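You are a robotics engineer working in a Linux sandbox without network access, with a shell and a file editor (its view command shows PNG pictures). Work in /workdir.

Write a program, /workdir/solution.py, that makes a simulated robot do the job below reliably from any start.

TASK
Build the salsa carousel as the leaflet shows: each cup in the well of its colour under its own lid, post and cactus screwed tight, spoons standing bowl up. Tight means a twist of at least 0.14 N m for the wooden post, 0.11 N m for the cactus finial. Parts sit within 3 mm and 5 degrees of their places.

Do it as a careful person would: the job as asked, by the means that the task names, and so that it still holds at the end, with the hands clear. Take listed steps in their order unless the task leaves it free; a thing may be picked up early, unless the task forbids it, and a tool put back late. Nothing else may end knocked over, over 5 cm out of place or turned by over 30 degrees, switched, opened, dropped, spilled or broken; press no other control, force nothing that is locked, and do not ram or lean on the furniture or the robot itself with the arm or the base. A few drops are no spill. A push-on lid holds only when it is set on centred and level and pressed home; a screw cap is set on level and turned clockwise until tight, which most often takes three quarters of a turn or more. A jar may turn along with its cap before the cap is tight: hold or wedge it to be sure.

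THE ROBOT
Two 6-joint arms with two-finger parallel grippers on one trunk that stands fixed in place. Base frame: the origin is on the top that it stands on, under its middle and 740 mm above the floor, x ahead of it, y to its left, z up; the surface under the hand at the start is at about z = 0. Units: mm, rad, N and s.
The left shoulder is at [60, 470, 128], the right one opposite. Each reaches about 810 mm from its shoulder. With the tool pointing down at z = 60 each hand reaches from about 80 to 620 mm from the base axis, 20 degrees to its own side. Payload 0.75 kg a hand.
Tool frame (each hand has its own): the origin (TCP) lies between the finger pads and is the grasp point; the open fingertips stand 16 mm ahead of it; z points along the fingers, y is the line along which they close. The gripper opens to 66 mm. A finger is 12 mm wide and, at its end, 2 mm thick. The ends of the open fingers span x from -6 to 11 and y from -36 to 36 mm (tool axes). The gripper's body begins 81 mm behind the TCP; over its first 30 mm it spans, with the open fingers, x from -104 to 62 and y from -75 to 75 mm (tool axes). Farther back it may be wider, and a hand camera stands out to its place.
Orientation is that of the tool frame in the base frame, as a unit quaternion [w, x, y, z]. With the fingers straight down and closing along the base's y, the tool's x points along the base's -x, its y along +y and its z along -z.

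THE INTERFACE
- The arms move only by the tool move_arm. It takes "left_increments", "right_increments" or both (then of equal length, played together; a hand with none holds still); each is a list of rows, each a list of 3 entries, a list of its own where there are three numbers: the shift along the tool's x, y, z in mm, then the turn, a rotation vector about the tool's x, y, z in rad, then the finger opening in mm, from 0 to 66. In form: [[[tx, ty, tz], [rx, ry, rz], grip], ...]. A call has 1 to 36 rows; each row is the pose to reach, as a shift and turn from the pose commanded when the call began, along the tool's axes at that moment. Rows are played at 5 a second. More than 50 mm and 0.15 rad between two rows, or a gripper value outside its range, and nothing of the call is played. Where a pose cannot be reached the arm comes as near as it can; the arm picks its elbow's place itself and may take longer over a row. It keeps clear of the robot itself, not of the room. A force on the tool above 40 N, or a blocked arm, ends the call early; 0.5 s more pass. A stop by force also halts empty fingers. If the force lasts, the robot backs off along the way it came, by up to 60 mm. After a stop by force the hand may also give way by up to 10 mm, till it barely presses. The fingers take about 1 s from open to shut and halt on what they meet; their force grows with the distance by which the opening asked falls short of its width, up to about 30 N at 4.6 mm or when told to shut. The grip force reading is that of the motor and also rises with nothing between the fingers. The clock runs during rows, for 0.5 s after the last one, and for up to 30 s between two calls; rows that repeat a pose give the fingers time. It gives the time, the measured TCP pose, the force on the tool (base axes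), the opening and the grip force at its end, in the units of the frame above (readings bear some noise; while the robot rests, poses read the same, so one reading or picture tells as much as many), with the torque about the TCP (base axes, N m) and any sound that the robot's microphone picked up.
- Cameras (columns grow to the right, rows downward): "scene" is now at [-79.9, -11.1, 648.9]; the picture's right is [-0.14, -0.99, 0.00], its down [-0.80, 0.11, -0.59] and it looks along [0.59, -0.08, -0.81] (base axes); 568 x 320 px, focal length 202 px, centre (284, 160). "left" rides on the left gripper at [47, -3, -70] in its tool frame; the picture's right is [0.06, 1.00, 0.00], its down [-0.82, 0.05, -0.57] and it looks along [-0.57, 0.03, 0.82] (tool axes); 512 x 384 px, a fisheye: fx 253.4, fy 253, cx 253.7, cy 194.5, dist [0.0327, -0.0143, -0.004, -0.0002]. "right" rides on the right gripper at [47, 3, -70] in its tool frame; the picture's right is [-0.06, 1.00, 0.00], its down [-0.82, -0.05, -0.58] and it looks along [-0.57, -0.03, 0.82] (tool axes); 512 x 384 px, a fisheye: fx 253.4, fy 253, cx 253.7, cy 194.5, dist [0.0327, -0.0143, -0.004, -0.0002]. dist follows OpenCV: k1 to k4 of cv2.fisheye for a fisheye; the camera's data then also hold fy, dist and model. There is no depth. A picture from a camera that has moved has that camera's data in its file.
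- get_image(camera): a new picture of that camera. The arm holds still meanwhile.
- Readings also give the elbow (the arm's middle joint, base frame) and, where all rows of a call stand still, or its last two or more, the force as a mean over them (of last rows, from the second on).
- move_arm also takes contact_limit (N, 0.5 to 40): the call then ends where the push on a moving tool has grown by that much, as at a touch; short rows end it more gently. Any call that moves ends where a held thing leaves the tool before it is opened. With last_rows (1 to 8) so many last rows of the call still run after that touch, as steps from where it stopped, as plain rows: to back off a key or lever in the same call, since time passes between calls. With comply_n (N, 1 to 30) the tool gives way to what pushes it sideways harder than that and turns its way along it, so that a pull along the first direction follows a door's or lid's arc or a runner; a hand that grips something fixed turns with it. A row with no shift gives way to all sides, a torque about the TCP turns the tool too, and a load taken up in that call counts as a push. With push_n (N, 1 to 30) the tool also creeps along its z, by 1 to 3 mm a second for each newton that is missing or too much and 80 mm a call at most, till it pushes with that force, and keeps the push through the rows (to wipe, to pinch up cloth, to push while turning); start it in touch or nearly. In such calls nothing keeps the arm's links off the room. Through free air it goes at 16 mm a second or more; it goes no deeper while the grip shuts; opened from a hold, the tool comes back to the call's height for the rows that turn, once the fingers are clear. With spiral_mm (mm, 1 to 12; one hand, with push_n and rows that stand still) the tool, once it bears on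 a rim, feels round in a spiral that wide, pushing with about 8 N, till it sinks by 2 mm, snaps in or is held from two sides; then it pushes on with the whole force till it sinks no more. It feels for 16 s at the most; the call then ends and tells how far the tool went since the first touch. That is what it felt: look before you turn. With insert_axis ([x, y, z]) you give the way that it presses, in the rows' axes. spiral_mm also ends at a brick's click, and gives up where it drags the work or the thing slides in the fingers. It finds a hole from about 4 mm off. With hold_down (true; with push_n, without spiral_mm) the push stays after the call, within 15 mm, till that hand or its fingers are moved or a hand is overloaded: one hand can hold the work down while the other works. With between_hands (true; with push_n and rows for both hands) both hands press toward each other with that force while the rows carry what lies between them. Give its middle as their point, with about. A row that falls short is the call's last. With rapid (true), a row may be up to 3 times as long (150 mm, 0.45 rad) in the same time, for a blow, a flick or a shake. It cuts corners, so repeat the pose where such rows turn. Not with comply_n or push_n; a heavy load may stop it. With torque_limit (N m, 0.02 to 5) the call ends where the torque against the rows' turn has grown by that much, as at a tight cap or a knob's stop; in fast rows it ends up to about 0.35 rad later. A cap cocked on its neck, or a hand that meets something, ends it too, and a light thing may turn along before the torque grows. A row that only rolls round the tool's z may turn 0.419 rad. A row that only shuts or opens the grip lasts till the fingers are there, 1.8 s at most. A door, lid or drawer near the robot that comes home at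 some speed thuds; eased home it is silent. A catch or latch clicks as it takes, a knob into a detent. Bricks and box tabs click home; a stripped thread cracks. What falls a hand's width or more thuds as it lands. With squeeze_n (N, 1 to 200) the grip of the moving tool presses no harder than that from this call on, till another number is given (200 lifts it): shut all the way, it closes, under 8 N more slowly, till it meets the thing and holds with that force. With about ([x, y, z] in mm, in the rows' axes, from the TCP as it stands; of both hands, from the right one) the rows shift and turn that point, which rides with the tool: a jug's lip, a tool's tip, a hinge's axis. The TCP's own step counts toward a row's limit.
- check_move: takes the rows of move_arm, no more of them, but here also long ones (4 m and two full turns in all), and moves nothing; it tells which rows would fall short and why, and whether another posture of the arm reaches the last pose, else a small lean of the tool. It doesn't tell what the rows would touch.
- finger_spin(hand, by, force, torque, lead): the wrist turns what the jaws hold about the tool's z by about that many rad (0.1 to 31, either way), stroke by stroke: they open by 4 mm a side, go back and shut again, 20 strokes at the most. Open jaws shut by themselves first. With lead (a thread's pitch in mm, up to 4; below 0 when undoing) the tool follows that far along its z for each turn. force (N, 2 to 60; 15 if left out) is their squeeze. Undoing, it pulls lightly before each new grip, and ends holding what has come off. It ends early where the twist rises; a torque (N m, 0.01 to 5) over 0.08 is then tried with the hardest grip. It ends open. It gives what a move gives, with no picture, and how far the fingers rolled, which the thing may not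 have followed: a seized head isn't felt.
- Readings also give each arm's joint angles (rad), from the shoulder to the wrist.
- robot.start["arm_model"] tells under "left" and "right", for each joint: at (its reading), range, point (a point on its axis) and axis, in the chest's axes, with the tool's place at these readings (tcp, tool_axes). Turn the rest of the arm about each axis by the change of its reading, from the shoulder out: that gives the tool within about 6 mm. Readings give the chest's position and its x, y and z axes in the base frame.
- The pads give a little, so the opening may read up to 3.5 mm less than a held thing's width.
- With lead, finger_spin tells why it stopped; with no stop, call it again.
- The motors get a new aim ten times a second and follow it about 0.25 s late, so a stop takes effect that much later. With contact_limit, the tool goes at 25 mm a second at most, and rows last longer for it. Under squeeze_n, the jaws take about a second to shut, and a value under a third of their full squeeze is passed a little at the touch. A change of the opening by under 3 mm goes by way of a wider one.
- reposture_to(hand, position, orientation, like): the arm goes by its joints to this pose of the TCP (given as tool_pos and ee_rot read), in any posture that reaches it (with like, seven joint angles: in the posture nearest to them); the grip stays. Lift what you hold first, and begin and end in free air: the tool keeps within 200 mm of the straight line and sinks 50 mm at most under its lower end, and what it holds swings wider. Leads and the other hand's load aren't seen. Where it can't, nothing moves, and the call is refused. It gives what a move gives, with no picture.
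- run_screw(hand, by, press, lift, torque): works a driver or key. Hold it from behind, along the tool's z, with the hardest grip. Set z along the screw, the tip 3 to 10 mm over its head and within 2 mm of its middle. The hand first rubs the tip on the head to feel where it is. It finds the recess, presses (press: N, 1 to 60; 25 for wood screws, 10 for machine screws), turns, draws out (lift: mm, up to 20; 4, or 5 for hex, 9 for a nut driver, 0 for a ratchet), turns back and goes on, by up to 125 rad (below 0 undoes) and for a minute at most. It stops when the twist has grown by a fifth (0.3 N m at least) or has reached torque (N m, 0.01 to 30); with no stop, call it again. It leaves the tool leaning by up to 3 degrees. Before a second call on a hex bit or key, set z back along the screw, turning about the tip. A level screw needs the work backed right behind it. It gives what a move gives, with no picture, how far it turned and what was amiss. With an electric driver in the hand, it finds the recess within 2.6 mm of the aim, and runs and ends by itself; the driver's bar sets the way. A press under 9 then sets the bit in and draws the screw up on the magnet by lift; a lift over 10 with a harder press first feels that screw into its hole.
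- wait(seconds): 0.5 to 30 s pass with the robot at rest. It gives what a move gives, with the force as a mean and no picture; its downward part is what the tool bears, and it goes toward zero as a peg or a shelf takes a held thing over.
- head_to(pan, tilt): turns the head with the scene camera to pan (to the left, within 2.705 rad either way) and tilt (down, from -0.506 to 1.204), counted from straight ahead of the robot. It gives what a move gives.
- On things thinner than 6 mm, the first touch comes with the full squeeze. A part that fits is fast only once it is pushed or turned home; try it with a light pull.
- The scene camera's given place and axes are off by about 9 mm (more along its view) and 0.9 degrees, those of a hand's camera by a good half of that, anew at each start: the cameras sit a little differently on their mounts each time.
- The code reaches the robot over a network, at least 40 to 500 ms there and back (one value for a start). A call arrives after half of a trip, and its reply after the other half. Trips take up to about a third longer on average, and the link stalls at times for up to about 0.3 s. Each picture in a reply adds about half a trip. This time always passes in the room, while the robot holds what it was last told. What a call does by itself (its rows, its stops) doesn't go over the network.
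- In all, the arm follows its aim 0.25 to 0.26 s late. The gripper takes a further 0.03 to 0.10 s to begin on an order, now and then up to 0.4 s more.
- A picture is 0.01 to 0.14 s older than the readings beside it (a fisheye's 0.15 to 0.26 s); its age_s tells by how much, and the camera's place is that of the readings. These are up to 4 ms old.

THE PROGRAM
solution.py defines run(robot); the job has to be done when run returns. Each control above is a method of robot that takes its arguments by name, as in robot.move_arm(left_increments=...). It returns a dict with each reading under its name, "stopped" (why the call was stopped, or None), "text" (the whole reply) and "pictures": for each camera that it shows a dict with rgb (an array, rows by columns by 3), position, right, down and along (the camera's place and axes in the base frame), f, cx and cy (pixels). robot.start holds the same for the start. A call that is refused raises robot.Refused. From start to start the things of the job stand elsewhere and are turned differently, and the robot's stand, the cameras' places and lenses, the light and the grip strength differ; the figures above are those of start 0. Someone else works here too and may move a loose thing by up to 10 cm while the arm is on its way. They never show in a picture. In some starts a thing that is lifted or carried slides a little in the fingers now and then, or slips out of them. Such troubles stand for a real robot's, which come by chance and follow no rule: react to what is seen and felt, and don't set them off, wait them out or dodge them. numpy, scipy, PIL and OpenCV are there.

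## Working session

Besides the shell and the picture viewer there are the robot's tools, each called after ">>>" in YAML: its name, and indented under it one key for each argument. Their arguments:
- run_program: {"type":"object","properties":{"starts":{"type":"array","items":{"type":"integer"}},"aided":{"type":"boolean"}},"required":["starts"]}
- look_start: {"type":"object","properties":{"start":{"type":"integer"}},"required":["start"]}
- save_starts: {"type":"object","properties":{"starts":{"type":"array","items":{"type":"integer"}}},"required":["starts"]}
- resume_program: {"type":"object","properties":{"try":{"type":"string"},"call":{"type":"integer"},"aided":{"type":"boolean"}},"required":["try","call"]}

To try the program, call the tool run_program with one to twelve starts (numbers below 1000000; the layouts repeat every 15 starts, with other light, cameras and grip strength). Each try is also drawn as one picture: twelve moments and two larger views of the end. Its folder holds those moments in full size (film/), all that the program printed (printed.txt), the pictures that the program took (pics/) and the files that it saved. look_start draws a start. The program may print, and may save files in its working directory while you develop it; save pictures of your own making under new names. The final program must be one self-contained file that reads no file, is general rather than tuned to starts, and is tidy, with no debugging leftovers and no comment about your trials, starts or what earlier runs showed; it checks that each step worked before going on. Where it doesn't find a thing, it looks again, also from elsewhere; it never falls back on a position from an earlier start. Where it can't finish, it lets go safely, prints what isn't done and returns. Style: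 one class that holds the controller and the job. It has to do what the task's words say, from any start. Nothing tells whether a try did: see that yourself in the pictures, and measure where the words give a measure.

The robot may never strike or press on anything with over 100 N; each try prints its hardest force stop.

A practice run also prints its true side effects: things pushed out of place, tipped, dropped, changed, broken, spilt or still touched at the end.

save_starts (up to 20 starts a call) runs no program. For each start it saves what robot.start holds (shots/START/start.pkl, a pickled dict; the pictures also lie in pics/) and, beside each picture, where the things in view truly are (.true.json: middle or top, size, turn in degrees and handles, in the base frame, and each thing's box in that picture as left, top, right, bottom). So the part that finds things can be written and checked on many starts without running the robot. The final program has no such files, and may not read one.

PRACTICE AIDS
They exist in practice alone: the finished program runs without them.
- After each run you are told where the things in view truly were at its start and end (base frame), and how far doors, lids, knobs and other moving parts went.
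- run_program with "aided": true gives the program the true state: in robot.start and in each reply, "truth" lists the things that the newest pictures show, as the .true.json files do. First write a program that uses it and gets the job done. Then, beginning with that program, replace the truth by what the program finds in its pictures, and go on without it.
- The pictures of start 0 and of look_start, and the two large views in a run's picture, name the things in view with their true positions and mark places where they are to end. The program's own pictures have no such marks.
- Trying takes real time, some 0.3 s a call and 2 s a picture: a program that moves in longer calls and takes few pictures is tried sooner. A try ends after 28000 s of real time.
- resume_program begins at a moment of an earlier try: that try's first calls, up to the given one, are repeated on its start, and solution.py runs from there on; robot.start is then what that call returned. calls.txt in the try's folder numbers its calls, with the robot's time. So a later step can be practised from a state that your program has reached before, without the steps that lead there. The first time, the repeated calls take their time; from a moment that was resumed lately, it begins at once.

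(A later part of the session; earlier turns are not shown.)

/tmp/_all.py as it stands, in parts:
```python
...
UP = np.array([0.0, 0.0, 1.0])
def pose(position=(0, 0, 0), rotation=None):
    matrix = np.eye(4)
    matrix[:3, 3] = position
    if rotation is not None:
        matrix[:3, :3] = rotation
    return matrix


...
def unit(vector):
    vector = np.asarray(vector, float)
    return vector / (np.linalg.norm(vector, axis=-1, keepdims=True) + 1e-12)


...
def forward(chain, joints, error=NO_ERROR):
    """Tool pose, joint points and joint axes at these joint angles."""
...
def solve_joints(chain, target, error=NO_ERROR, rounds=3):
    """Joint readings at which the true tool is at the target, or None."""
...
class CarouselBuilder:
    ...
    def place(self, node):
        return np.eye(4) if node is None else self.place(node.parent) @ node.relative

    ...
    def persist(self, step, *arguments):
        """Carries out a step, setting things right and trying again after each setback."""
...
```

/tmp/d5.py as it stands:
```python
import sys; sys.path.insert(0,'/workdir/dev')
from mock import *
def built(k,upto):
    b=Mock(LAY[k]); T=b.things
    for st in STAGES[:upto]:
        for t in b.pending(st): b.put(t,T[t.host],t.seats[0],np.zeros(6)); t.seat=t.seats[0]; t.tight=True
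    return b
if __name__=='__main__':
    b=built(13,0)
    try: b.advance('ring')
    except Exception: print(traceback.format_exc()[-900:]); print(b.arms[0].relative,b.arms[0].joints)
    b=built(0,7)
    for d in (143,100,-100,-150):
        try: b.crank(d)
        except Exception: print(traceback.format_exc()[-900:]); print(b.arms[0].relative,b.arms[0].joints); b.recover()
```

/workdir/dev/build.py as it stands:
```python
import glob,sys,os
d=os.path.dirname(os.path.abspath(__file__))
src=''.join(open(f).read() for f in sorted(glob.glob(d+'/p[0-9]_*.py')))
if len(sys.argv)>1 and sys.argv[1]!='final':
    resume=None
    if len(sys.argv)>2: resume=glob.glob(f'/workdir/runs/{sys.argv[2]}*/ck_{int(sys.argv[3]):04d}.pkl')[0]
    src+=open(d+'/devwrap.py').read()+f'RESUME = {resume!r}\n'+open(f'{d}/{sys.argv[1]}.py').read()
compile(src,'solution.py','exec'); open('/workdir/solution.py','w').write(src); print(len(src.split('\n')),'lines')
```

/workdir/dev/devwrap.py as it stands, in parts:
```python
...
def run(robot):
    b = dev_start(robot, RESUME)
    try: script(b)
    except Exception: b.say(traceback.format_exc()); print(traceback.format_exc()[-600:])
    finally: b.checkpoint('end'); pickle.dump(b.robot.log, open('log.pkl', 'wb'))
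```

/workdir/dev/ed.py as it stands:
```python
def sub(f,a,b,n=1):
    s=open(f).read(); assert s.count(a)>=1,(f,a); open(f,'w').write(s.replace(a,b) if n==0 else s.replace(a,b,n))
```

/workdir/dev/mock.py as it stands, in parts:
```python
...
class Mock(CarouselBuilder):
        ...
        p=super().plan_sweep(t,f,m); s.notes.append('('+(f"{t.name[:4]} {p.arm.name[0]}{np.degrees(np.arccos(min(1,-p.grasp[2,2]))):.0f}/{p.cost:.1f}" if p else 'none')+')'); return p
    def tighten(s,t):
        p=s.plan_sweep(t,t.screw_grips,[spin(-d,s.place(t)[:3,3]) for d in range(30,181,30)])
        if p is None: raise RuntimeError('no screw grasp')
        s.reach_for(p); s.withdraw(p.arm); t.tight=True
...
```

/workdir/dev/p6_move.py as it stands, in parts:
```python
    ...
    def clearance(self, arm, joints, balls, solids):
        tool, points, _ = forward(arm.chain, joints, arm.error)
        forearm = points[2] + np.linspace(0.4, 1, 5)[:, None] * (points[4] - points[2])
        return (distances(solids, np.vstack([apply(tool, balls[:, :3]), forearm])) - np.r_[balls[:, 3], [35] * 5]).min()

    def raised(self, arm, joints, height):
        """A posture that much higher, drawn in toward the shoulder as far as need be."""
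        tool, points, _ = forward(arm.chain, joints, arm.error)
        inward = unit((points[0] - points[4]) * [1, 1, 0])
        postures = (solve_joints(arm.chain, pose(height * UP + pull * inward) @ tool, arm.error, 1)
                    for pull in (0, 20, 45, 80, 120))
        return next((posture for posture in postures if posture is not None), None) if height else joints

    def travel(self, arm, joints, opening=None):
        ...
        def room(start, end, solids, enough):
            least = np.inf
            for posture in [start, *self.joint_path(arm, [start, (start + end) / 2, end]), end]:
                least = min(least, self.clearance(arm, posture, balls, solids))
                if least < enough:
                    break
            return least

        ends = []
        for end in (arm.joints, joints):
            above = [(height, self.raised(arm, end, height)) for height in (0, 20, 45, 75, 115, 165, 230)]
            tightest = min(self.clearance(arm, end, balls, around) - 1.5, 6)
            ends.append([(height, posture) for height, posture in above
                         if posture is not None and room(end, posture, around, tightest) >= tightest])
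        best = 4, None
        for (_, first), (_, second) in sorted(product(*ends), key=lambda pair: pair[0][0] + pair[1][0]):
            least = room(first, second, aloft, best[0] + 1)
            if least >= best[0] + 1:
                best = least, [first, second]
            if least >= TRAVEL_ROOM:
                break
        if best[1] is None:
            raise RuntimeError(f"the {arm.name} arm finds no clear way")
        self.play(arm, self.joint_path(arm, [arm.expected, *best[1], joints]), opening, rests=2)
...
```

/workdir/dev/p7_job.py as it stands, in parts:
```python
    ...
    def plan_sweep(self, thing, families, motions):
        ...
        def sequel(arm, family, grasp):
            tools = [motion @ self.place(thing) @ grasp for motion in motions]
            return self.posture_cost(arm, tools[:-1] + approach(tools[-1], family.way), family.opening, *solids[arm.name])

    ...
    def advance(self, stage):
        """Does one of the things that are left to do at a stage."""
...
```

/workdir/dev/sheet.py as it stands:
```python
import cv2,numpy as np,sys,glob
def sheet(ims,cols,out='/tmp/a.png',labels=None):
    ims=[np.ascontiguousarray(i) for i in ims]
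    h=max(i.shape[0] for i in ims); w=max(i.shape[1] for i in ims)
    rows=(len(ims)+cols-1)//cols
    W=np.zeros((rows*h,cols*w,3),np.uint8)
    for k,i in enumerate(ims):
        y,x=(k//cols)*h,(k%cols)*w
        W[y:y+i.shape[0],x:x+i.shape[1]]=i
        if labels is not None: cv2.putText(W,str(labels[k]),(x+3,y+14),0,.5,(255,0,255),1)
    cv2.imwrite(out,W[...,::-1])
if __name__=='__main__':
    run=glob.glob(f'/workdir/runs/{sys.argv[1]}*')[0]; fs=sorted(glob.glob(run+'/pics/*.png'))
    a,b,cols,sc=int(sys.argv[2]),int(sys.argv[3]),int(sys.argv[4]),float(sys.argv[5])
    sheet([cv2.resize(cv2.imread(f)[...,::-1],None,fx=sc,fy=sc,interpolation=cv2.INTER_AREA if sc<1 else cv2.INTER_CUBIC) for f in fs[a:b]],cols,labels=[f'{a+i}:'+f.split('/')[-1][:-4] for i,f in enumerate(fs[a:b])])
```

```bash
cd /workdir/dev; cat /tmp/m1.txt | tail -1 | cut -c1-700; python3 - <<'E'
from ed import sub
sub('p6_move.py','''    def raised(self, arm, joints, height):
        """A posture that much higher, drawn in toward the shoulder as far as need be."""
        tool, points, _ = forward(arm.chain, joints, arm.error)
        inward = unit((points[0] - points[4]) * [1, 1, 0])
        postures = (solve_joints(arm.chain, pose(height * UP + pull * inward) @ tool, arm.error, 1)
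                    for pull in (0, 20, 45, 80, 120))
        return next((posture for posture in postures if posture is not None), None) if height else joints
''','''    def retreats(self, arm, joints):
        """Postures higher up and drawn in toward the shoulder, each with the length of the way there."""
        tool, points, _ = forward(arm.chain, joints, arm.error)
        inward = unit((points[0] - points[4]) * [1, 1, 0])
        yield 0, joints
        for height in (20, 45, 75, 115, 165, 230):
            postures = [(height + pull, solve_joints(arm.chain, pose(height * UP + pull * inward) @ tool, arm.error, 1))
                        for pull in (0, 20, 45, 80, 120) if pull < 2 * height]
            yield from [each for each in postures if each[1] is not None][::3]
''')
sub('p6_move.py','''            above = [(height, self.raised(arm, end, height)) for height in (0, 20, 45, 75, 115, 165, 230)]
            tightest = min(self.clearance(arm, end, balls, around) - 1.5, 6)
            ends.append([(height, posture) for height, posture in above
                         if posture is not None and room(end, posture, around, tightest) >= tightest])
        best = 4, None
''','''            tightest = min(self.clearance(arm, end, balls, around) - 1.5, 6)
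            ends.append([each for each in self.retreats(arm, end) if room(end, each[1], around, tightest) >= tightest])
        best = 1, None
''')
sub('mock.py','''    def tighten(s,t):''','''    def persist(s,step,*a):
        def logged(*a):
            try: return step(*a)
            except RuntimeError as e: s.notes.append('!!'+'<'.join(f.name for f in traceback.extract_tb(e.__traceback__)[::-1][:4])); raise
        return super().persist(logged,*a)
    def tighten(s,t):''')
E
(python3 mock.py 13 > /tmp/m2.txt 2>&1 &) ; timeout 500 python3 mock.py 0 | cut -c1-900; sleep 20; cat /tmp/m2.txt | cut -c1-700
```

```text
0 FAILED 81 s cpu 592 s; riing:l0/2.6 tuble:l0/2.5 colar:l12/6.1 blcup:r0/2.5 yecup:l0/2.6 grcup:r0/2.6 recup:l0/2.4 bllid:r0/2.5 grlid:r12/3.3 yelid:r12/3.3 relid:r24/4.1 poost:l0/2.6 (post l0/3.3) catus:l90/12.2 (cact l0/3.3) fioon:r36/5.8 seoon:r36/5.0 thoon:r36/6.7 CRANK143 (turn l12/5.5) CRANK143 (turn l12/5.8) CRANK143 (turn l12/5.5) CRANK143 (turn l36/7.5) CRANK143 (turn l12/7.0) CRANK143 (turn l36/7.2) CRANK143 (turn l12/5.8) ['Setback: a pose is beyond the left arm.']
0 FAILED 127 s cpu 591 s; riing:l0/2.6 tuble:l0/2.5 colar:l12/6.1 blcup:r0/2.5 yecup:l0/2.6 grcup:r0/2.6 recup:l0/2.4 bllid:r0/2.5 grlid:r12/3.3 yelid:r12/3.3 relid:r24/4.1 poost:l0/2.6 (post l0/3.3) catus:l90/12.2 (cact l0/3.3) fioon:r36/5.8 seoon:r36/5.0 thoon:r36/6.7 CRANK143 (turn l12/5.5) !!joints_for<orbit<crank<crank CRANK143 (turn l12/5.8) !!joints_for<orbit<crank<crank CRANK143 (turn l12/5.5) !!joints_for<orbit<crank<crank CRANK143 (turn l36/7.5) !!joints_for<orbit<crank<crank CRANK143 (turn l12/7.0) !!joints_for<orbit<crank<crank CRANK143 (turn l36/7.2) !!joints_for<orbit<crank<crank CRANK143 (turn l12/5.8) !!joints_for<orbit<crank<crank ['Setback: a pose is beyond the left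 arm.']
13 OK 104 s cpu 583 s; riing:l0/6.5 tuble:l0/2.4 colar:l12/6.4 blcup:r0/2.4 recup:l0/2.4 grcup:r12/3.3 yecup:r24/4.8 bllid:l0/2.4 grlid:r12/4.0 yelid:r24/4.2 relid:r36/5.9 poost:l0/2.4 (post l0/3.3) catus:l48/8.0 (cact l0/3.3) fioon:r36/5.7 seoon:r36/7.3 CRANK-128 (turn l12/4.7) thoon:r36/5.8 fooon:l36/5.9 []
```

```bash
cd /workdir/dev; ps aux | grep mock | head; cat /tmp/m1.txt | cut -c1-200; pkill -f mock.py; python3 - <<'E'
from ed import sub
sub('p7_job.py','tools = [motion @ self.place(thing) @ grasp for motion in motions]','tools = [motion @ self.place(thing) @ grasp for motion in (np.eye(4), *motions)]')
E
cat > /tmp/d6.py <<'E'
from d5 import *
import cProfile,pstats
b=built(5,5)
def go():
    t=time.time()
    try: b.advance('post')
    except Exception: print(traceback.format_exc()[-500:])
    print(b.notes,time.time()-t)
cProfile.run('go()','/tmp/prof'); pstats.Stats('/tmp/prof').sort_stats('cumtime').print_stats(18)
E
cd /tmp; timeout 400 python3 d6.py | cut -c1-200
```

```text
agent     3771  0.0  0.0   4320  2684 ?        S    19:56   0:00 grep mock
0 FAILED 81 s cpu 592 s; riing:l0/2.6 tuble:l0/2.5 colar:l12/6.1 blcup:r0/2.5 yecup:l0/2.6 grcup:r0/2.6 recup:l0/2.4 bllid:r0/2.5 grlid:r12/3.3 yelid:r12/3.3 relid:r24/4.1 poost:l0/2.6 (post l0/3.3) c
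5 OK 86 s cpu 598 s; riing:l0/2.4 tuble:l0/2.4 colar:l12/6.1 blcup:r0/2.4 yecup:l0/2.5 recup:r12/3.3 grcup:l12/3.3 yelid:r0/2.5 relid:r12/3.2 grlid:r24/4.1 bllid:l12/3.8 ASIDE poost:l90/9.3 poost:l75/
['ASIDE', 'poost:l90/9.3', 'poost:l75/10.6', '(post l0/3.3)'] 20.443485975265503
Mon Dec 21 19:56:50 2026    /tmp/prof

         5187632 function calls (5182995 primitive calls) in 20.444 seconds

   Ordered by: cumulative time
   List reduced from 238 to 18 due to restriction <18>

   ncalls  tottime  percall  cumtime  percall filename:lineno(function)
        1    0.000    0.000   20.444   20.444 {built-in method builtins.exec}
        1    0.000    0.000   20.444   20.444 <string>:1(<module>)
        1    0.000    0.000   20.444   20.444 /tmp/d6.py:4(go)
        1    0.000    0.000   20.443   20.443 /tmp/_all.py:1637(advance)
        1    0.000    0.000   17.806   17.806 /tmp/_all.py:1578(fit)
       14    0.241    0.017   12.523    0.894 /tmp/_all.py:1291(best_grasp)
        1    0.000    0.000   11.385   11.385 /workdir/dev/mock.py:29(set_aside)
        1    0.000    0.000   11.385   11.385 /tmp/_all.py:1485(set_aside)
       13    0.001    0.000   11.243    0.865 /tmp/_all.py:1328(plan_transfer)
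    14947    0.089    0.000   10.701    0.001 /tmp/_all.py:1191(posture_cost)
    21341    0.249    0.000    7.835    0.000 /tmp/_all.py:559(solve_joints)
        5    0.004    0.001    7.322    1.464 /tmp/_all.py:1143(travel)
    26115    3.631    0.000    7.176    0.000 /tmp/_all.py:524(forward)
      723    0.020    0.000    7.065    0.010 /tmp/_all.py:1155(room)
      728    0.130    0.000    5.281    0.007 /tmp/_all.py:1077(joint_path)
     5118    0.176    0.000    4.872    0.001 /tmp/_all.py:1128(clearance)
    32047    1.974    0.000    4.387    0.000 /tmp/_all.py:542(ideal_joints)
        3    0.000    0.000    3.983    1.328 /tmp/_all.py:1345(reach_for)
```

```bash
cd /workdir/dev; python3 build.py s1
```

```text
1758 lines
```

>>> run_program:
  starts: [1,17,19,20]
  aided: true

```text
start 1: the program ran to its end; ended at 1840 s after 678 calls; force stops 0; side effects: none; picture: runs/010_start1/film.png
truly, at the start (base frame, mm): carousel foot middle [331.0, 73.0, 39.0], turned 169.0 degrees; glide ring middle [339.0, 501.0, 4.0], turned 4.0 degrees; brass collar middle [147.0, 114.0, 4.0], turned 0.0 degrees; wooden turntable middle [284.0, 300.0, 17.0], turned -76.0 degrees; red salsa cup middle [272.0, -307.0, 23.0], turned -168.0 degrees; red cup lid middle [333.0, -187.0, 14.0], turned 33.0 degrees; yellow salsa cup middle [139.0, -59.0, 23.0], turned -171.0 degrees; yellow cup lid middle [263.0, -458.0, 14.0], turned -168.0 degrees; blue salsa cup middle [168.0, -364.0, 23.0], turned 0.0 degrees; blue cup lid middle [312.0, -63.0, 14.0], turned -102.0 degrees; green salsa cup middle [34.0, -228.0, 23.0], turned -99.0 degrees; green cup lid middle [373.0, -401.0, 14.0], turned 157.0 degrees; salsa spoon middle [426.0, -91.0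, 66.0], turned -80.0 degrees; salsa spoon middle [435.0, -140.0, 66.0], turned -80.0 degrees; salsa spoon middle [443.0, -189.0, 66.0], turned -80.0 degrees; salsa spoon middle [452.0, -238.0, 66.0], turned -80.0 degrees
truly, at the end (base frame, mm): brass collar middle [331.0, 73.0, 60.0], turned 4.0 degrees; wooden turntable middle [331.0, 73.0, 39.0], turned -108.0 degrees; red salsa cup middle [271.0, 43.0, 55.0], turned 143.0 degrees; red cup lid middle [270.0, 44.0, 86.0], turned 75.0 degrees; yellow salsa cup middle [361.0, 12.0, 55.0], turned -100.0 degrees; yellow cup lid middle [392.0, -240.0, 14.0], turned -138.0 degrees; blue salsa cup middle [390.0, 103.0, 55.0], turned 177.0 degrees; blue cup lid middle [312.0, -63.0, 14.0], turned -102.0 degrees; green salsa cup middle [301.0, 133.0, 55.0], turned -142.0 degrees; green cup lid middle [373.0, -401.0, 14.0], turned 157.0 degrees; salsa spoon middle [426.0, -91.0, 66.0], turned -79.0 degrees; salsa spoon middle [438.0, -136.0, 66.0], turned -77.0 degrees; salsa spoon middle [444.0, -189.0, 66.0], turned -79.0 degrees; salsa spoon middle [453.0, -238.0, 66.0], turned -79.0 degrees; wooden post middle [495.0, 451.0, 42.0], turned 25.0 degrees; cactus finial middle [213.0, 497.0, 31.0], turned 18.0 degrees
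Setback: the green cup is not where it was.
Setback: the blue cup does not sit in its place.
Setback: the right arm was stopped: stopped in row 20 (right hand): the held thing left the tool; the commanded pose is now the measured one.
Setback: the yellow lid cannot be found.
Setback: the yellow lid cannot be found.
Setback: the yellow lid cannot be found.
Setback: the yellow lid cannot be found.
Setback: the right arm was stopped: it fell short.
Setback: the yellow lid cannot be found.
Traceback (most recent call last):
  File "solution.py", line 1749, in run
    try: script(b)
         ~~~~~~^^^
  File "solution.py", line 1756, in script
    while b.pending(stage): b.persist(b.advance, stage); b.checkpoint(stage)
                            ~~~~~~~~~^^^^^^^^^^^^^^^^^^
  File "solution.py", line 1728, in persist
    return super().persist(logged, *a)
           ~~~~~~~~~~~~~~~^^^^^^^^^^^^
  File "solution.py", line 1631, in persist
    raise RuntimeError("too many setbacks")
RuntimeError: too many setbacks

start 17: the program ran to its end; ended at 603 s after 233 calls; force stops 0; side effects: none; picture: runs/010_start17/film.png
truly, at the start (base frame, mm): carousel foot middle [260.0, 58.0, 39.0], turned -175.0 degrees; glide ring middle [427.0, 167.0, 4.0], turned 9.0 degrees; brass collar middle [364.0, 461.0, 4.0], turned -101.0 degrees; wooden turntable middle [245.0, 272.0, 17.0], turned 85.0 degrees; red salsa cup middle [117.0, -318.0, 23.0], turned 85.0 degrees; red cup lid middle [313.0, -311.0, 14.0], turned -122.0 degrees; yellow salsa cup middle [209.0, -178.0, 23.0], turned -19.0 degrees; yellow cup lid middle [46.0, -141.0, 14.0], turned 80.0 degrees; blue salsa cup middle [343.0, -454.0, 23.0], turned 13.0 degrees; blue cup lid middle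 [433.0, -30.0, 14.0], turned -167.0 degrees; green salsa cup middle [210.0, -338.0, 23.0], turned 33.0 degrees; green cup lid middle [111.0, 39.0, 14.0], turned 3.0 degrees; salsa spoon middle [435.0, -118.0, 66.0], turned -96.0 degrees; salsa spoon middle [430.0, -168.0, 66.0], turned -96.0 degrees; salsa spoon middle [424.0, -218.0, 66.0], turned -96.0 degrees; salsa spoon middle [419.0, -268.0, 66.0], turned -96.0 degrees
truly, at the end (base frame, mm): carousel foot middle [260.0, 58.0, 39.0], turned -175.0 degrees; brass collar middle [260.0, 58.0, 60.0], turned -178.0 degrees; wooden turntable middle [260.0, 58.0, 39.0], turned 74.0 degrees; red salsa cup middle [319.0, 90.0, 55.0], turned -83.0 degrees; red cup lid middle [313.0, -311.0, 14.0], turned -122.0 degrees; yellow salsa cup middle [228.0, 118.0, 55.0], turned -19.0 degrees; yellow cup lid middle [46.0, -141.0, 14.0], turned 80.0 degrees; blue salsa cup middle [202.0, 26.0, 55.0], turned 88.0 degrees; blue cup lid middle [433.0, -30.0, 14.0], turned -167.0 degrees; green salsa cup middle [294.0, -1.0, 55.0], turned 47.0 degrees; green cup lid middle [111.0, 39.0, 14.0], turned 3.0 degrees; salsa spoon middle [435.0, -118.0, 66.0], turned -96.0 degrees; salsa spoon middle [430.0, -168.0, 66.0], turned -96.0 degrees; salsa spoon middle [424.0, -218.0, 66.0], turned -96.0 degrees; salsa spoon middle [419.0, -268.0, 66.0], turned -96.0 degrees; wooden post middle [538.0, 408.0, 42.0], turned 14.0 degrees
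Setback: the blue lid is not where it was.
Setback: the blue lid is not where it was.
Setback: the blue lid is not where it was.
Setback: the blue lid is not where it was.
Setback: the blue lid is not where it was.
Setback: the blue lid is not where it was.
Setback: the blue lid is not where it was.
Traceback (most recent call last):
  File "solution.py", line 1749, in run
    try: script(b)
         ~~~~~~^^^
  File "solution.py", line 1756, in script
    while b.pending(stage): b.persist(b.advance, stage); b.checkpoint(stage)
                            ~~~~~~~~~^^^^^^^^^^^^^^^^^^
  File "solution.py", line 1728, in persist
    return super().persist(logged, *a)
           ~~~~~~~~~~~~~~~^^^^^^^^^^^^
  File "solution.py", line 1631, in persist
    raise RuntimeError("too many setbacks")
RuntimeError: too many setbacks

start 19: the program ran to its end; ended at 1030 s after 437 calls; force stops 0; side effects: none; picture: runs/010_start19/film.png
truly, at the start (base frame, mm): carousel foot middle [409.0, 6.0, 39.0], turned -170.0 degrees; glide ring middle [267.0, 403.0, 4.0], turned -63.0 degrees; brass collar middle [312.0, 262.0, 4.0], turned -152.0 degrees; wooden turntable middle [124.0, 206.0, 17.0], turned -108.0 degrees; red salsa cup middle [204.0, -430.0, 23.0], turned 175.0 degrees; red cup lid middle [247.0, -106.0, 14.0], turned 117.0 degrees; yellow salsa cup middle [228.0, 6.0, 23.0], turned -141.0 degrees; yellow cup lid middle [322.0, -495.0, 14.0], turned -77.0 degrees; blue salsa cup middle [480.0, -382.0, 23.0], turned 23.0 degrees; blue cup lid middle [290.0, -254.0, 14.0], turned -171.0 degrees; green salsa cup middle [187.0, -214.0, 23.0], turned -169.0 degrees; green cup lid middle [119.0, -80.0, 14.0], turned 79.0 degrees; salsa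 spoon middle [375.0, -179.0, 66.0], turned -82.0 degrees; salsa spoon middle [382.0, -229.0, 66.0], turned -82.0 degrees; salsa spoon middle [389.0, -278.0, 66.0], turned -82.0 degrees; salsa spoon middle [396.0, -328.0, 66.0], turned -82.0 degrees
truly, at the end (base frame, mm): carousel foot middle [395.0, 84.0, 39.0], turned -173.0 degrees; brass collar middle [395.0, 84.0, 60.0], turned 107.0 degrees; wooden turntable middle [395.0, 84.0, 39.0], turned 174.0 degrees; red salsa cup middle [352.0, 136.0, 55.0], turned 21.0 degrees; red cup lid middle [352.0, 136.0, 86.0], turned 142.0 degrees; yellow salsa cup middle [343.0, 43.0, 55.0], turned -132.0 degrees; yellow cup lid middle [343.0, 44.0, 86.0], turned -21.0 degrees; blue salsa cup middle [438.0, 32.0, 55.0], turned 30.0 degrees; blue cup lid middle [439.0, 32.0, 86.0], turned -147.0 degrees; green salsa cup middle [446.0, 126.0, 55.0], turned 127.0 degrees; green cup lid middle [445.0, 126.0, 86.0], turned -179.0 degrees; salsa spoon middle [375.0, -179.0, 66.0], turned -82.0 degrees; salsa spoon middle [382.0, -229.0, 66.0], turned -82.0 degrees; salsa spoon middle [389.0, -278.0, 66.0], turned -82.0 degrees; salsa spoon middle [396.0, -328.0, 66.0], turned -82.0 degrees; wooden post middle [395.0, 84.0, 112.0], turned -177.0 degrees
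Setback: the foot is not where it was.
Setback: the right arm was stopped: it fell short.
Setback: the right arm was stopped: it fell short.
Setback: the blue lid is not where it was.
Setback: the green lid is not in the hand as it should be.
Setback: the left arm was stopped: stopped in row 1 (left hand): the held thing left the tool; the commanded pose is now the measured one.

start 20: the program ran to its end; ended at 1291 s after 472 calls; force stops 0; side effects: none; picture: runs/010_start20/film.png
truly, at the start (base frame, mm): carousel foot middle [310.0, 28.0, 39.0], turned -89.0 degrees; glide ring middle [399.0, 318.0, 4.0], turned -144.0 degrees; brass collar middle [254.0, 422.0, 4.0], turned -113.0 degrees; wooden turntable middle [126.0, 255.0, 17.0], turned 162.0 degrees; red salsa cup middle [235.0, -340.0, 23.0], turned 157.0 degrees; red cup lid middle [506.0, -357.0, 14.0], turned 151.0 degrees; yellow salsa cup middle [139.0, 36.0, 23.0], turned -120.0 degrees; yellow cup lid middle [23.0, -260.0, 14.0], turned 168.0 degrees; blue salsa cup middle [399.0, -438.0, 23.0], turned -165.0 degrees; blue cup lid middle [446.0, 56.0, 14.0], turned 81.0 degrees; green salsa cup middle [158.0, -114.0, 23.0], turned 77.0 degrees; green cup lid middle [200.0, -254.0, 14.0], turned -165.0 degrees; salsa spoon middle [344.0, -163.0, 66.0], turned -75.0 degrees; salsa spoon middle [357.0, -212.0, 66.0], turned -75.0 degrees; salsa spoon middle [370.0, -260.0, 66.0], turned -75.0 degrees; salsa spoon middle [382.0, -308.0, 66.0], turned -75.0 degrees
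truly, at the end (base frame, mm): carousel foot middle [310.0, 28.0, 39.0], turned -89.0 degrees; glide ring middle [399.0, 318.0, 4.0], turned -144.0 degrees; brass collar middle [254.0, 422.0, 4.0], turned -113.0 degrees; wooden turntable middle [126.0, 255.0, 17.0], turned 162.0 degrees; red salsa cup middle [235.0, -340.0, 23.0], turned 157.0 degrees; red cup lid middle [506.0, -357.0, 14.0], turned 151.0 degrees; yellow salsa cup middle [139.0, 36.0, 23.0], turned -120.0 degrees; yellow cup lid middle [23.0, -260.0, 14.0], turned 168.0 degrees; blue salsa cup middle [399.0, -438.0, 23.0], turned -165.0 degrees; blue cup lid middle [446.0, 56.0, 14.0], turned 81.0 degrees; green salsa cup middle [158.0, -114.0, 23.0], turned 77.0 degrees; green cup lid middle [200.0, -254.0, 14.0], turned -165.0 degrees; salsa spoon middle [344.0, -163.0, 66.0], turned -75.0 degrees; salsa spoon middle [357.0, -212.0, 66.0], turned -75.0 degrees; salsa spoon middle [370.0, -260.0, 66.0], turned -75.0 degrees; salsa spoon middle [382.0, -308.0, 66.0], turned -75.0 degrees
Setback: the ring cannot be found.
Setback: the ring cannot be found.
Setback: the ring cannot be found.
Setback: the ring cannot be found.
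Setback: the ring cannot be found.
Setback: the ring cannot be found.
Setback: the ring cannot be found.
Traceback (most recent call last):
  File "solution.py", line 1749, in run
    try: script(b)
         ~~~~~~^^^
  File "solution.py", line 1754, in script
    if RESUME is None: b.persist(b.prepare); b.checkpoint('prepared'); b.persist(b.tour); b.checkpoint('toured')
                                                                       ~~~~~~~~~^^^^^^^^
  File "solution.py", line 1728, in persist
    return super().persist(logged, *a)
           ~~~~~~~~~~~~~~~^^^^^^^^^^^^
  File "solution.py", line 1631, in persist
    raise RuntimeError("too many setbacks")
RuntimeError: too many setbacks
```

```bash
cd /workdir/runs; for r in 010_start1 010_start17 010_start19 010_start20; do echo "#### $r"; grep -E "SETBACK|CHECKPOINT|SITS|TEXT|CRANK|ASIDE|REFUSED|LOWERED" $r/dev.txt | cut -c1-190 | head -70; done
```

```text
#### 010_start1
[13] CHECKPOINT prepared t 27.6 cpu 22 wall 64
[29] CHECKPOINT toured t 89.9 cpu 35 wall 119
[50] LOWERED ring [ 0.3 -0.4 -0.3] 0.3
[54] SITS ring True [ 0.2 -0.5 -0.2] 1.1
[54] CHECKPOINT ring t 140.7 cpu 41 wall 173
[76] LOWERED turntable [ 0.2 -0.1 -0.7] 0.1
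[80] SITS turntable True [ 0.3 -0.7  0. ] 0.1
[80] CHECKPOINT turntable t 192.8 cpu 49 wall 234
[99] LOWERED collar [ 0.3 -0.5 -0.4] 0.2
[103] SITS collar True [ 0.4 -0.6 -0.3] 0.7
[103] CHECKPOINT collar t 239.0 cpu 57 wall 295
[120] LOWERED red cup [-0.4  1.3 -0.5] 0.4
[124] SITS red cup True [-0.   0.5  0.1] 0.6
[124] CHECKPOINT cup t 286.2 cpu 68 wall 357
[145] LOWERED yellow cup [ 0.3 -0.9 -0.2] 0.2
[149] SITS yellow cup True [ 0.4 -1.   0.2] 0.5
[149] CHECKPOINT cup t 350.8 cpu 80 wall 436
[152] SETBACK the green cup is not where it was reach_for < pick < fit < advance < logged
[170] LOWERED green cup [1.5 1.5 0.8] 0.5
[174] SITS green cup True [0.9 0.7 1.1] 1.0
[174] CHECKPOINT cup t 408.1 cpu 93 wall 519
[190] LOWERED blue cup [0.6 0.8 2.1] 0.2
[194] SITS blue cup False [0.2 0.1 4.8] 0.5
[194] SETBACK the blue cup does not sit in its place confirm < fit < advance < logged
[213] LOWERED blue cup [ 0.5 -1.1 -0.3] 0.2
[217] SITS blue cup True [-0.2 -0.5  0.5] 0.6
[217] CHECKPOINT cup t 508.5 cpu 112 wall 646
[239] LOWERED red lid [-0.2  1.2 -1.9] 0.0
[243] SITS red lid True [-0.6  0.4 -1.2] 0.5
[243] CHECKPOINT lid t 565.5 cpu 122 wall 718
[254] TEXT move_arm stopped in row 20 (right hand): the held thing left the tool; the commanded pose is now the measured one ['stopped in row 20 (right hand): the held thing left the tool; t
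[254] SETBACK the right arm was stopped: stopped in row 20 (right hand): the held thing left the tool; the commanded pose is now the measured one play < play < travel < insert < fit
[332] SETBACK the yellow lid cannot be found find_lost < advance < logged
[408] SETBACK the yellow lid cannot be found find_lost < advance < logged
[478] SETBACK the yellow lid cannot be found find_lost < advance < logged
[552] SETBACK the yellow lid cannot be found find_lost < advance < logged
[611] SETBACK the right arm was stopped: it fell short play < play < travel < hover < search_views
[678] SETBACK the yellow lid cannot be found find_lost < advance < logged
[678] CHECKPOINT end t 1839.4 cpu 473 wall 1956
#### 010_start17
[13] CHECKPOINT prepared t 28.9 cpu 23 wall 62
[31] CHECKPOINT toured t 102.8 cpu 38 wall 125
[52] LOWERED ring [-0.4  0.3  0.5] 0.3
[56] SITS ring True [-0.2  0.6  1.4] 0.4
[56] CHECKPOINT ring t 158.1 cpu 44 wall 183
[78] LOWERED turntable [ 0.2 -0.8 -0.1] 0.1
[82] SITS turntable True [ 0.5 -0.8  0.1] 0.2
[82] CHECKPOINT turntable t 215.1 cpu 51 wall 252
[101] LOWERED collar [-0.2 -0.3 -0.7] 0.2
[105] SITS collar True [-0.2  0.3 -0.5] 0.6
[105] CHECKPOINT collar t 270.0 cpu 59 wall 312
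[124] LOWERED blue cup [0.6 0.9 0.3] 0.5
[128] SITS blue cup True [0.8 1.3 0.7] 0.7
[128] CHECKPOINT cup t 327.9 cpu 69 wall 383
[146] LOWERED green cup [1.9 0.4 0.3] 0.4
[150] SITS green cup True [1.7 0.3 0.5] 0.8
[150] CHECKPOINT cup t 380.0 cpu 78 wall 451
[169] LOWERED yellow cup [0.9 0.7 1. ] 0.3
[173] SITS yellow cup True [0.2 1.  1.9] 0.2
[173] CHECKPOINT cup t 433.4 cpu 87 wall 525
[190] LOWERED red cup [ 0.  -0.8  0.6] 0.2
[194] SITS red cup True [-0.2 -0.5  0.4] 0.1
[194] CHECKPOINT cup t 484.1 cpu 95 wall 586
[197] SETBACK the blue lid is not where it was reach_for < pick < fit < advance < logged
[203] SETBACK the blue lid is not where it was reach_for < pick < fit < advance < logged
[209] SETBACK the blue lid is not where it was reach_for < pick < fit < advance < logged
[215] SETBACK the blue lid is not where it was reach_for < pick < fit < advance < logged
[221] SETBACK the blue lid is not where it was reach_for < pick < fit < advance < logged
[227] SETBACK the blue lid is not where it was reach_for < pick < fit < advance < logged
[233] SETBACK the blue lid is not where it was reach_for < pick < fit < advance < logged
[233] CHECKPOINT end t 602.1 cpu 144 wall 740
#### 010_start19
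[13] CHECKPOINT prepared t 26.9 cpu 23 wall 62
[35] CHECKPOINT toured t 106.8 cpu 39 wall 131
[37] SETBACK the foot is not where it was reach_for < draw_near < advance < logged
[60] LOWERED ring [ 0.5  0.5 -0.5] 0.1
[64] SITS ring True [ 0.2  0.3 -0.3] 1.0
[64] CHECKPOINT ring t 171.7 cpu 48 wall 198
[85] LOWERED turntable [ 0.9 -0.2 12.8] 0.3
[99] LOWERED turntable [ 0.8 -0.6 -0.3] 0.1
[103] SITS turntable True [ 0.2 -0.7  0.1] 0.3
[103] CHECKPOINT turntable t 254.1 cpu 57 wall 298
[121] LOWERED collar [ 0.9 -0.6 -0.3] 0.3
[125] SITS collar True [-0.3  0.1  0.4] 0.3
[125] CHECKPOINT collar t 299.3 cpu 66 wall 357
[129] TEXT move_arm None ["right hand out of reach, approached as far as the arm can: row 3 (row 3: the arm would meet the robot's body; short by 7.0 mm and 0.0 rad)"]
[129] SETBACK the right arm was stopped: it fell short play < play < slide < reach_for < pick
[134] TEXT move_arm None ["right hand out of reach, approached as far as the arm can: row 3 (row 3: the arm would meet the robot's body; short by 10.0 mm and 0.0 rad)"]
[134] SETBACK the right arm was stopped: it fell short play < play < slide < reach_for < pick
[154] LOWERED red cup [-0.3 -0.   0.7] 0.2
[158] SITS red cup True [-0.4  0.5  0.7] 0.2
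[158] CHECKPOINT cup t 381.4 cpu 83 wall 457
[190] LOWERED green cup [ 1.6 -1.6  1.2] 0.5
[194] SITS green cup True [ 0.9 -0.9  0.9] 0.7
[194] CHECKPOINT cup t 469.8 cpu 95 wall 550
[194] CRANK -166
[246] LOWERED blue cup [1.1 1.3 1.1] 0.2
[250] SITS blue cup True [0.7 1.4 0.7] 0.1
[250] CHECKPOINT cup t 603.5 cpu 114 wall 704
[269] LOWERED yellow cup [ 1.6 -1.4  0. ] 0.4
[273] SITS yellow cup True [ 0.5 -0.5  0.3] 0.6
[273] CHECKPOINT cup t 656.0 cpu 124 wall 770
[297] LOWERED yellow lid [-0.5  1.9 -0.6] 0.6
[301] SITS yellow lid True [0.3 1.6 0.1] 0.7
[301] CHECKPOINT lid t 718.0 cpu 132 wall 838
[309] SETBACK the blue lid is not where it was reach_for < pick < fit < advance < logged
[339] LOWERED blue lid [ 0.8 -0.5 -0.9] 0.2
[343] SITS blue lid True [ 0.2 -1.1  0.2] 0.5
[343] CHECKPOINT lid t 811.9 cpu 153 wall 951
[372] LOWERED red lid [ 0.7 -0.  -1.2] 0.2
[376] SITS red lid True [ 0.1 -0.3 -1.3] 0.2
[376] CHECKPOINT lid t 890.3 cpu 163 wall 1043
[386] SETBACK the green lid is not in the hand as it should be check_hold < pick < fit < advance < logged
[387] TEXT move_arm stopped in row 1 (left hand): the held thing left the tool; the commanded pose is now the measured one ['stopped in row 1 (left hand): the held thing left the tool; the c
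[387] SETBACK in recover the left arm was stopped: stopped in row 1 (left hand): the held thing left the tool; the commanded pose is now the measured one play < play < recover < recover
[412] LOWERED green lid [ 0.2 -0.8 -1.7] 0.4
[416] SITS green lid True [-0.3 -0.5 -2.2] 0.4
[416] CHECKPOINT lid t 987.9 cpu 178 wall 1149
[433] LOWERED post [ 0.9 -0.6  5.8] 0.7
[437] SITS post True [0.2 0.2 5.9] 0.3
[437] CHECKPOINT post on t 1030.0 cpu 184 wall 1208
[437] CHECKPOINT end t 1030.0 cpu 184 wall 1208
#### 010_start20
[15] CHECKPOINT prepared t 39.8 cpu 22 wall 66
[103] SETBACK the ring cannot be found find_lost < tour < logged
[161] SETBACK the ring cannot be found find_lost < tour < logged
[221] SETBACK the ring cannot be found find_lost < tour < logged
[283] SETBACK the ring cannot be found find_lost < tour < logged
[349] SETBACK the ring cannot be found find_lost < tour < logged
[411] SETBACK the ring cannot be found find_lost < tour < logged
[472] SETBACK the ring cannot be found find_lost < tour < logged
[472] CHECKPOINT end t 1291.0 cpu 294 wall 1330
```

```bash
cd /workdir/runs; sed -n 1,200p 010_start20/dev.txt | grep -vE "  play" | cut -c1-220 | sed -n 15,75p; ls 010_start20/ov | head -30
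```

```text
[12] search scene post True [430.7 326.5  11.5] 0.0
[12] search scene ring False [0. 0. 0.] 1.0
[12] search scene collar True [250.1 428.7   0. ] 1.0
[12] search scene ring False [0. 0. 0.] 1.0
[12] search scene ring False [0. 0. 0.] 1.0
[14] search scene ring False [0. 0. 0.] 1.0
[14] search scene ring False [0. 0. 0.] 1.0
[14] search scene ring True [-45.6 110.8   0. ] 1.0
[15] CHECKPOINT prepared t 39.8 cpu 22 wall 66
[17] look left ['turntable'] True turntable:0.94/6.7/1.6 yellow cup:0.94/1.4/0.4 post:0.64/3.2/5.5 collar:0.93/1.5/0.3 FAIL:ring  turntable err [-0.2  3.8 -0. ] tilt 0/0.0
[19] look left ['foot'] True foot:0.94/3.3/0.1 fourth spoon:0.95/1.6/0.6 yellow cup:0.87/1.0/0.6 green cup:0.75/1.4/0.4 blue lid:0.95/0.7/0.4 FAIL:  foot err [ 3.8  4.6 -0.5] tilt 0/0.0
[22] look right ['rack'] True rack:0.86/10.9/1.9 second spoon:0.87/0.6/1.2 third spoon:0.92/1.0/0.8 first spoon:1.00/0.9/1.2 fourth spoon:1.00/1.2/1.2 blue cup:0.79/4.1/0.6 red lid:1.00/0.9/0.2 FAIL: 
[25] look left ['peg block'] True peg block:0.98/5.4/0.7 post:0.60/3.5/0.2 FAIL: 
[28] look right ['yellow lid'] True yellow lid:0.97/1.7/0.3 red cup:0.84/1.7/0.6 green lid:0.74/1.6/0.4 FAIL:  yellow lid err [3.5 1.9 0. ] tilt 0/0.0
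[31] look left ['cactus'] True cactus:0.82/4.0/4.0 collar:0.85/2.9/0.1 FAIL: 
[34] look left ['ring'] False yellow cup:0.89/2.5/0.6 FAIL:ring  ring err [-444.2 -207.2    0. ] tilt 0/0.0
[34] search left ring False [-45.6 110.8   0. ] 1.0
[37] search left ring False [-45.6 110.8   0. ] 1.0
[40] search scene ring False [-45.6 110.8   0. ] 1.0
[42] search scene ring False [-45.6 110.8   0. ] 1.0
[44] search scene ring False [-45.6 110.8   0. ] 1.0
[46] search scene ring False [-45.6 110.8   0. ] 1.0
[48] search scene ring False [-45.6 110.8   0. ] 1.0
[50] search left ring False [-45.6 110.8   0. ] 1.0
[52] search left ring True [397.4 324.    0. ] 1.0
[54] look left ['ring'] False peg block:0.99/1.3/0.5 post:0.57/1.3/0.7 FAIL:ring  ring err [-1.2  6.   0. ] tilt 0/0.0
[54] search left ring False [397.4 324.    0. ] 1.0
[57] search right ring False [397.4 324.    0. ] 1.0
[60] search left ring False [397.4 324.    0. ] 1.0
[62] search left ring False [397.4 324.    0. ] 1.0
[65] search right ring False [397.4 324.    0. ] 1.0
[68] search left ring False [397.4 324.    0. ] 1.0
[71] search right ring False [397.4 324.    0. ] 1.0
[74] search left ring False [397.4 324.    0. ] 1.0
[76] search left ring False [397.4 324.    0. ] 1.0
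[79] search right ring False [397.4 324.    0. ] 1.0
[82] search left ring False [397.4 324.    0. ] 1.0
[85] search right ring True [400.3 318.2   0. ] 1.0
[88] look left ['ring'] False peg block:0.98/0.3/0.2 post:0.58/0.9/0.4 FAIL:ring  ring err [1.7 0.2 0. ] tilt 0/0.0
[88] search left ring False [400.3 318.2   0. ] 1.0
[91] search right ring True [ 317.6 -603.8    0. ] 1.0
[93] look right ['ring'] False blue cup:0.78/1.2/1.1 FAIL:ring  ring err [ -81.  -921.8    0. ] tilt 0/0.0
[93] search right ring False [ 317.6 -603.8    0. ] 1.0
[96] search left ring False [ 317.6 -603.8    0. ] 1.0
[99] search right ring False [ 317.6 -603.8    0. ] 1.0
[101] search right ring False [ 317.6 -603.8    0. ] 1.0
[103] search right ring False [ 317.6 -603.8    0. ] 1.0
[103] SETBACK the ring cannot be found find_lost < tour < logged
[105] search right ring False [ 317.6 -603.8    0. ] 1.0
[108] search scene ring False [ 317.6 -603.8    0. ] 1.0
[110] search scene ring False [ 317.6 -603.8    0. ] 1.0
[112] search scene ring False [ 317.6 -603.8    0. ] 1.0
[114] search scene ring False [ 317.6 -603.8    0. ] 1.0
[116] search scene ring False [ 317.6 -603.8    0. ] 1.0
[118] search right ring False [ 317.6 -603.8    0. ] 1.0
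[120] search right ring False [ 317.6 -603.8    0. ] 1.0
[122] search right ring False [ 317.6 -603.8    0. ] 1.0
[124] search right ring False [ 317.6 -603.8    0. ] 1.0
[126] search right ring False [ 317.6 -603.8    0. ] 1.0
[128] search right ring False [ 317.6 -603.8    0. ] 1.0
[130] search right ring True [395.7 319.4   0. ] 1.0
0014.jpg
0017.jpg
0019.jpg
0022.jpg
0025.jpg
0028.jpg
0031.jpg
0034.jpg
0054.jpg
0088.jpg
0093.jpg
0133.jpg
0139.jpg
0165.jpg
0179.jpg
0204.jpg
0226.jpg
0234.jpg
0266.jpg
0288.jpg
0296.jpg
0306.jpg
0316.jpg
0332.jpg
0354.jpg
0361.jpg
0392.jpg
0411.jpg
0418.jpg
0444.jpg
```

```bash
cd /workdir/dev; cat > ovs.py <<'E'
import sys,glob,cv2,os
from sheet import sheet
run=glob.glob(f'/workdir/runs/{sys.argv[1]}')[0]; cols=int(sys.argv[2]); sc=float(sys.argv[3]); ims=[];lab=[]
for n in sys.argv[4:]:
    f=f'{run}/ov/{int(n):04d}.jpg'
    if os.path.exists(f): ims.append(cv2.resize(cv2.imread(f)[...,::-1],None,fx=sc,fy=sc,interpolation=cv2.INTER_AREA)); lab.append(n)
sheet(ims,cols,labels=lab)
E
python3 ovs.py 010_start20 2 1 14 54 88 25
```

```text
(no output)
```

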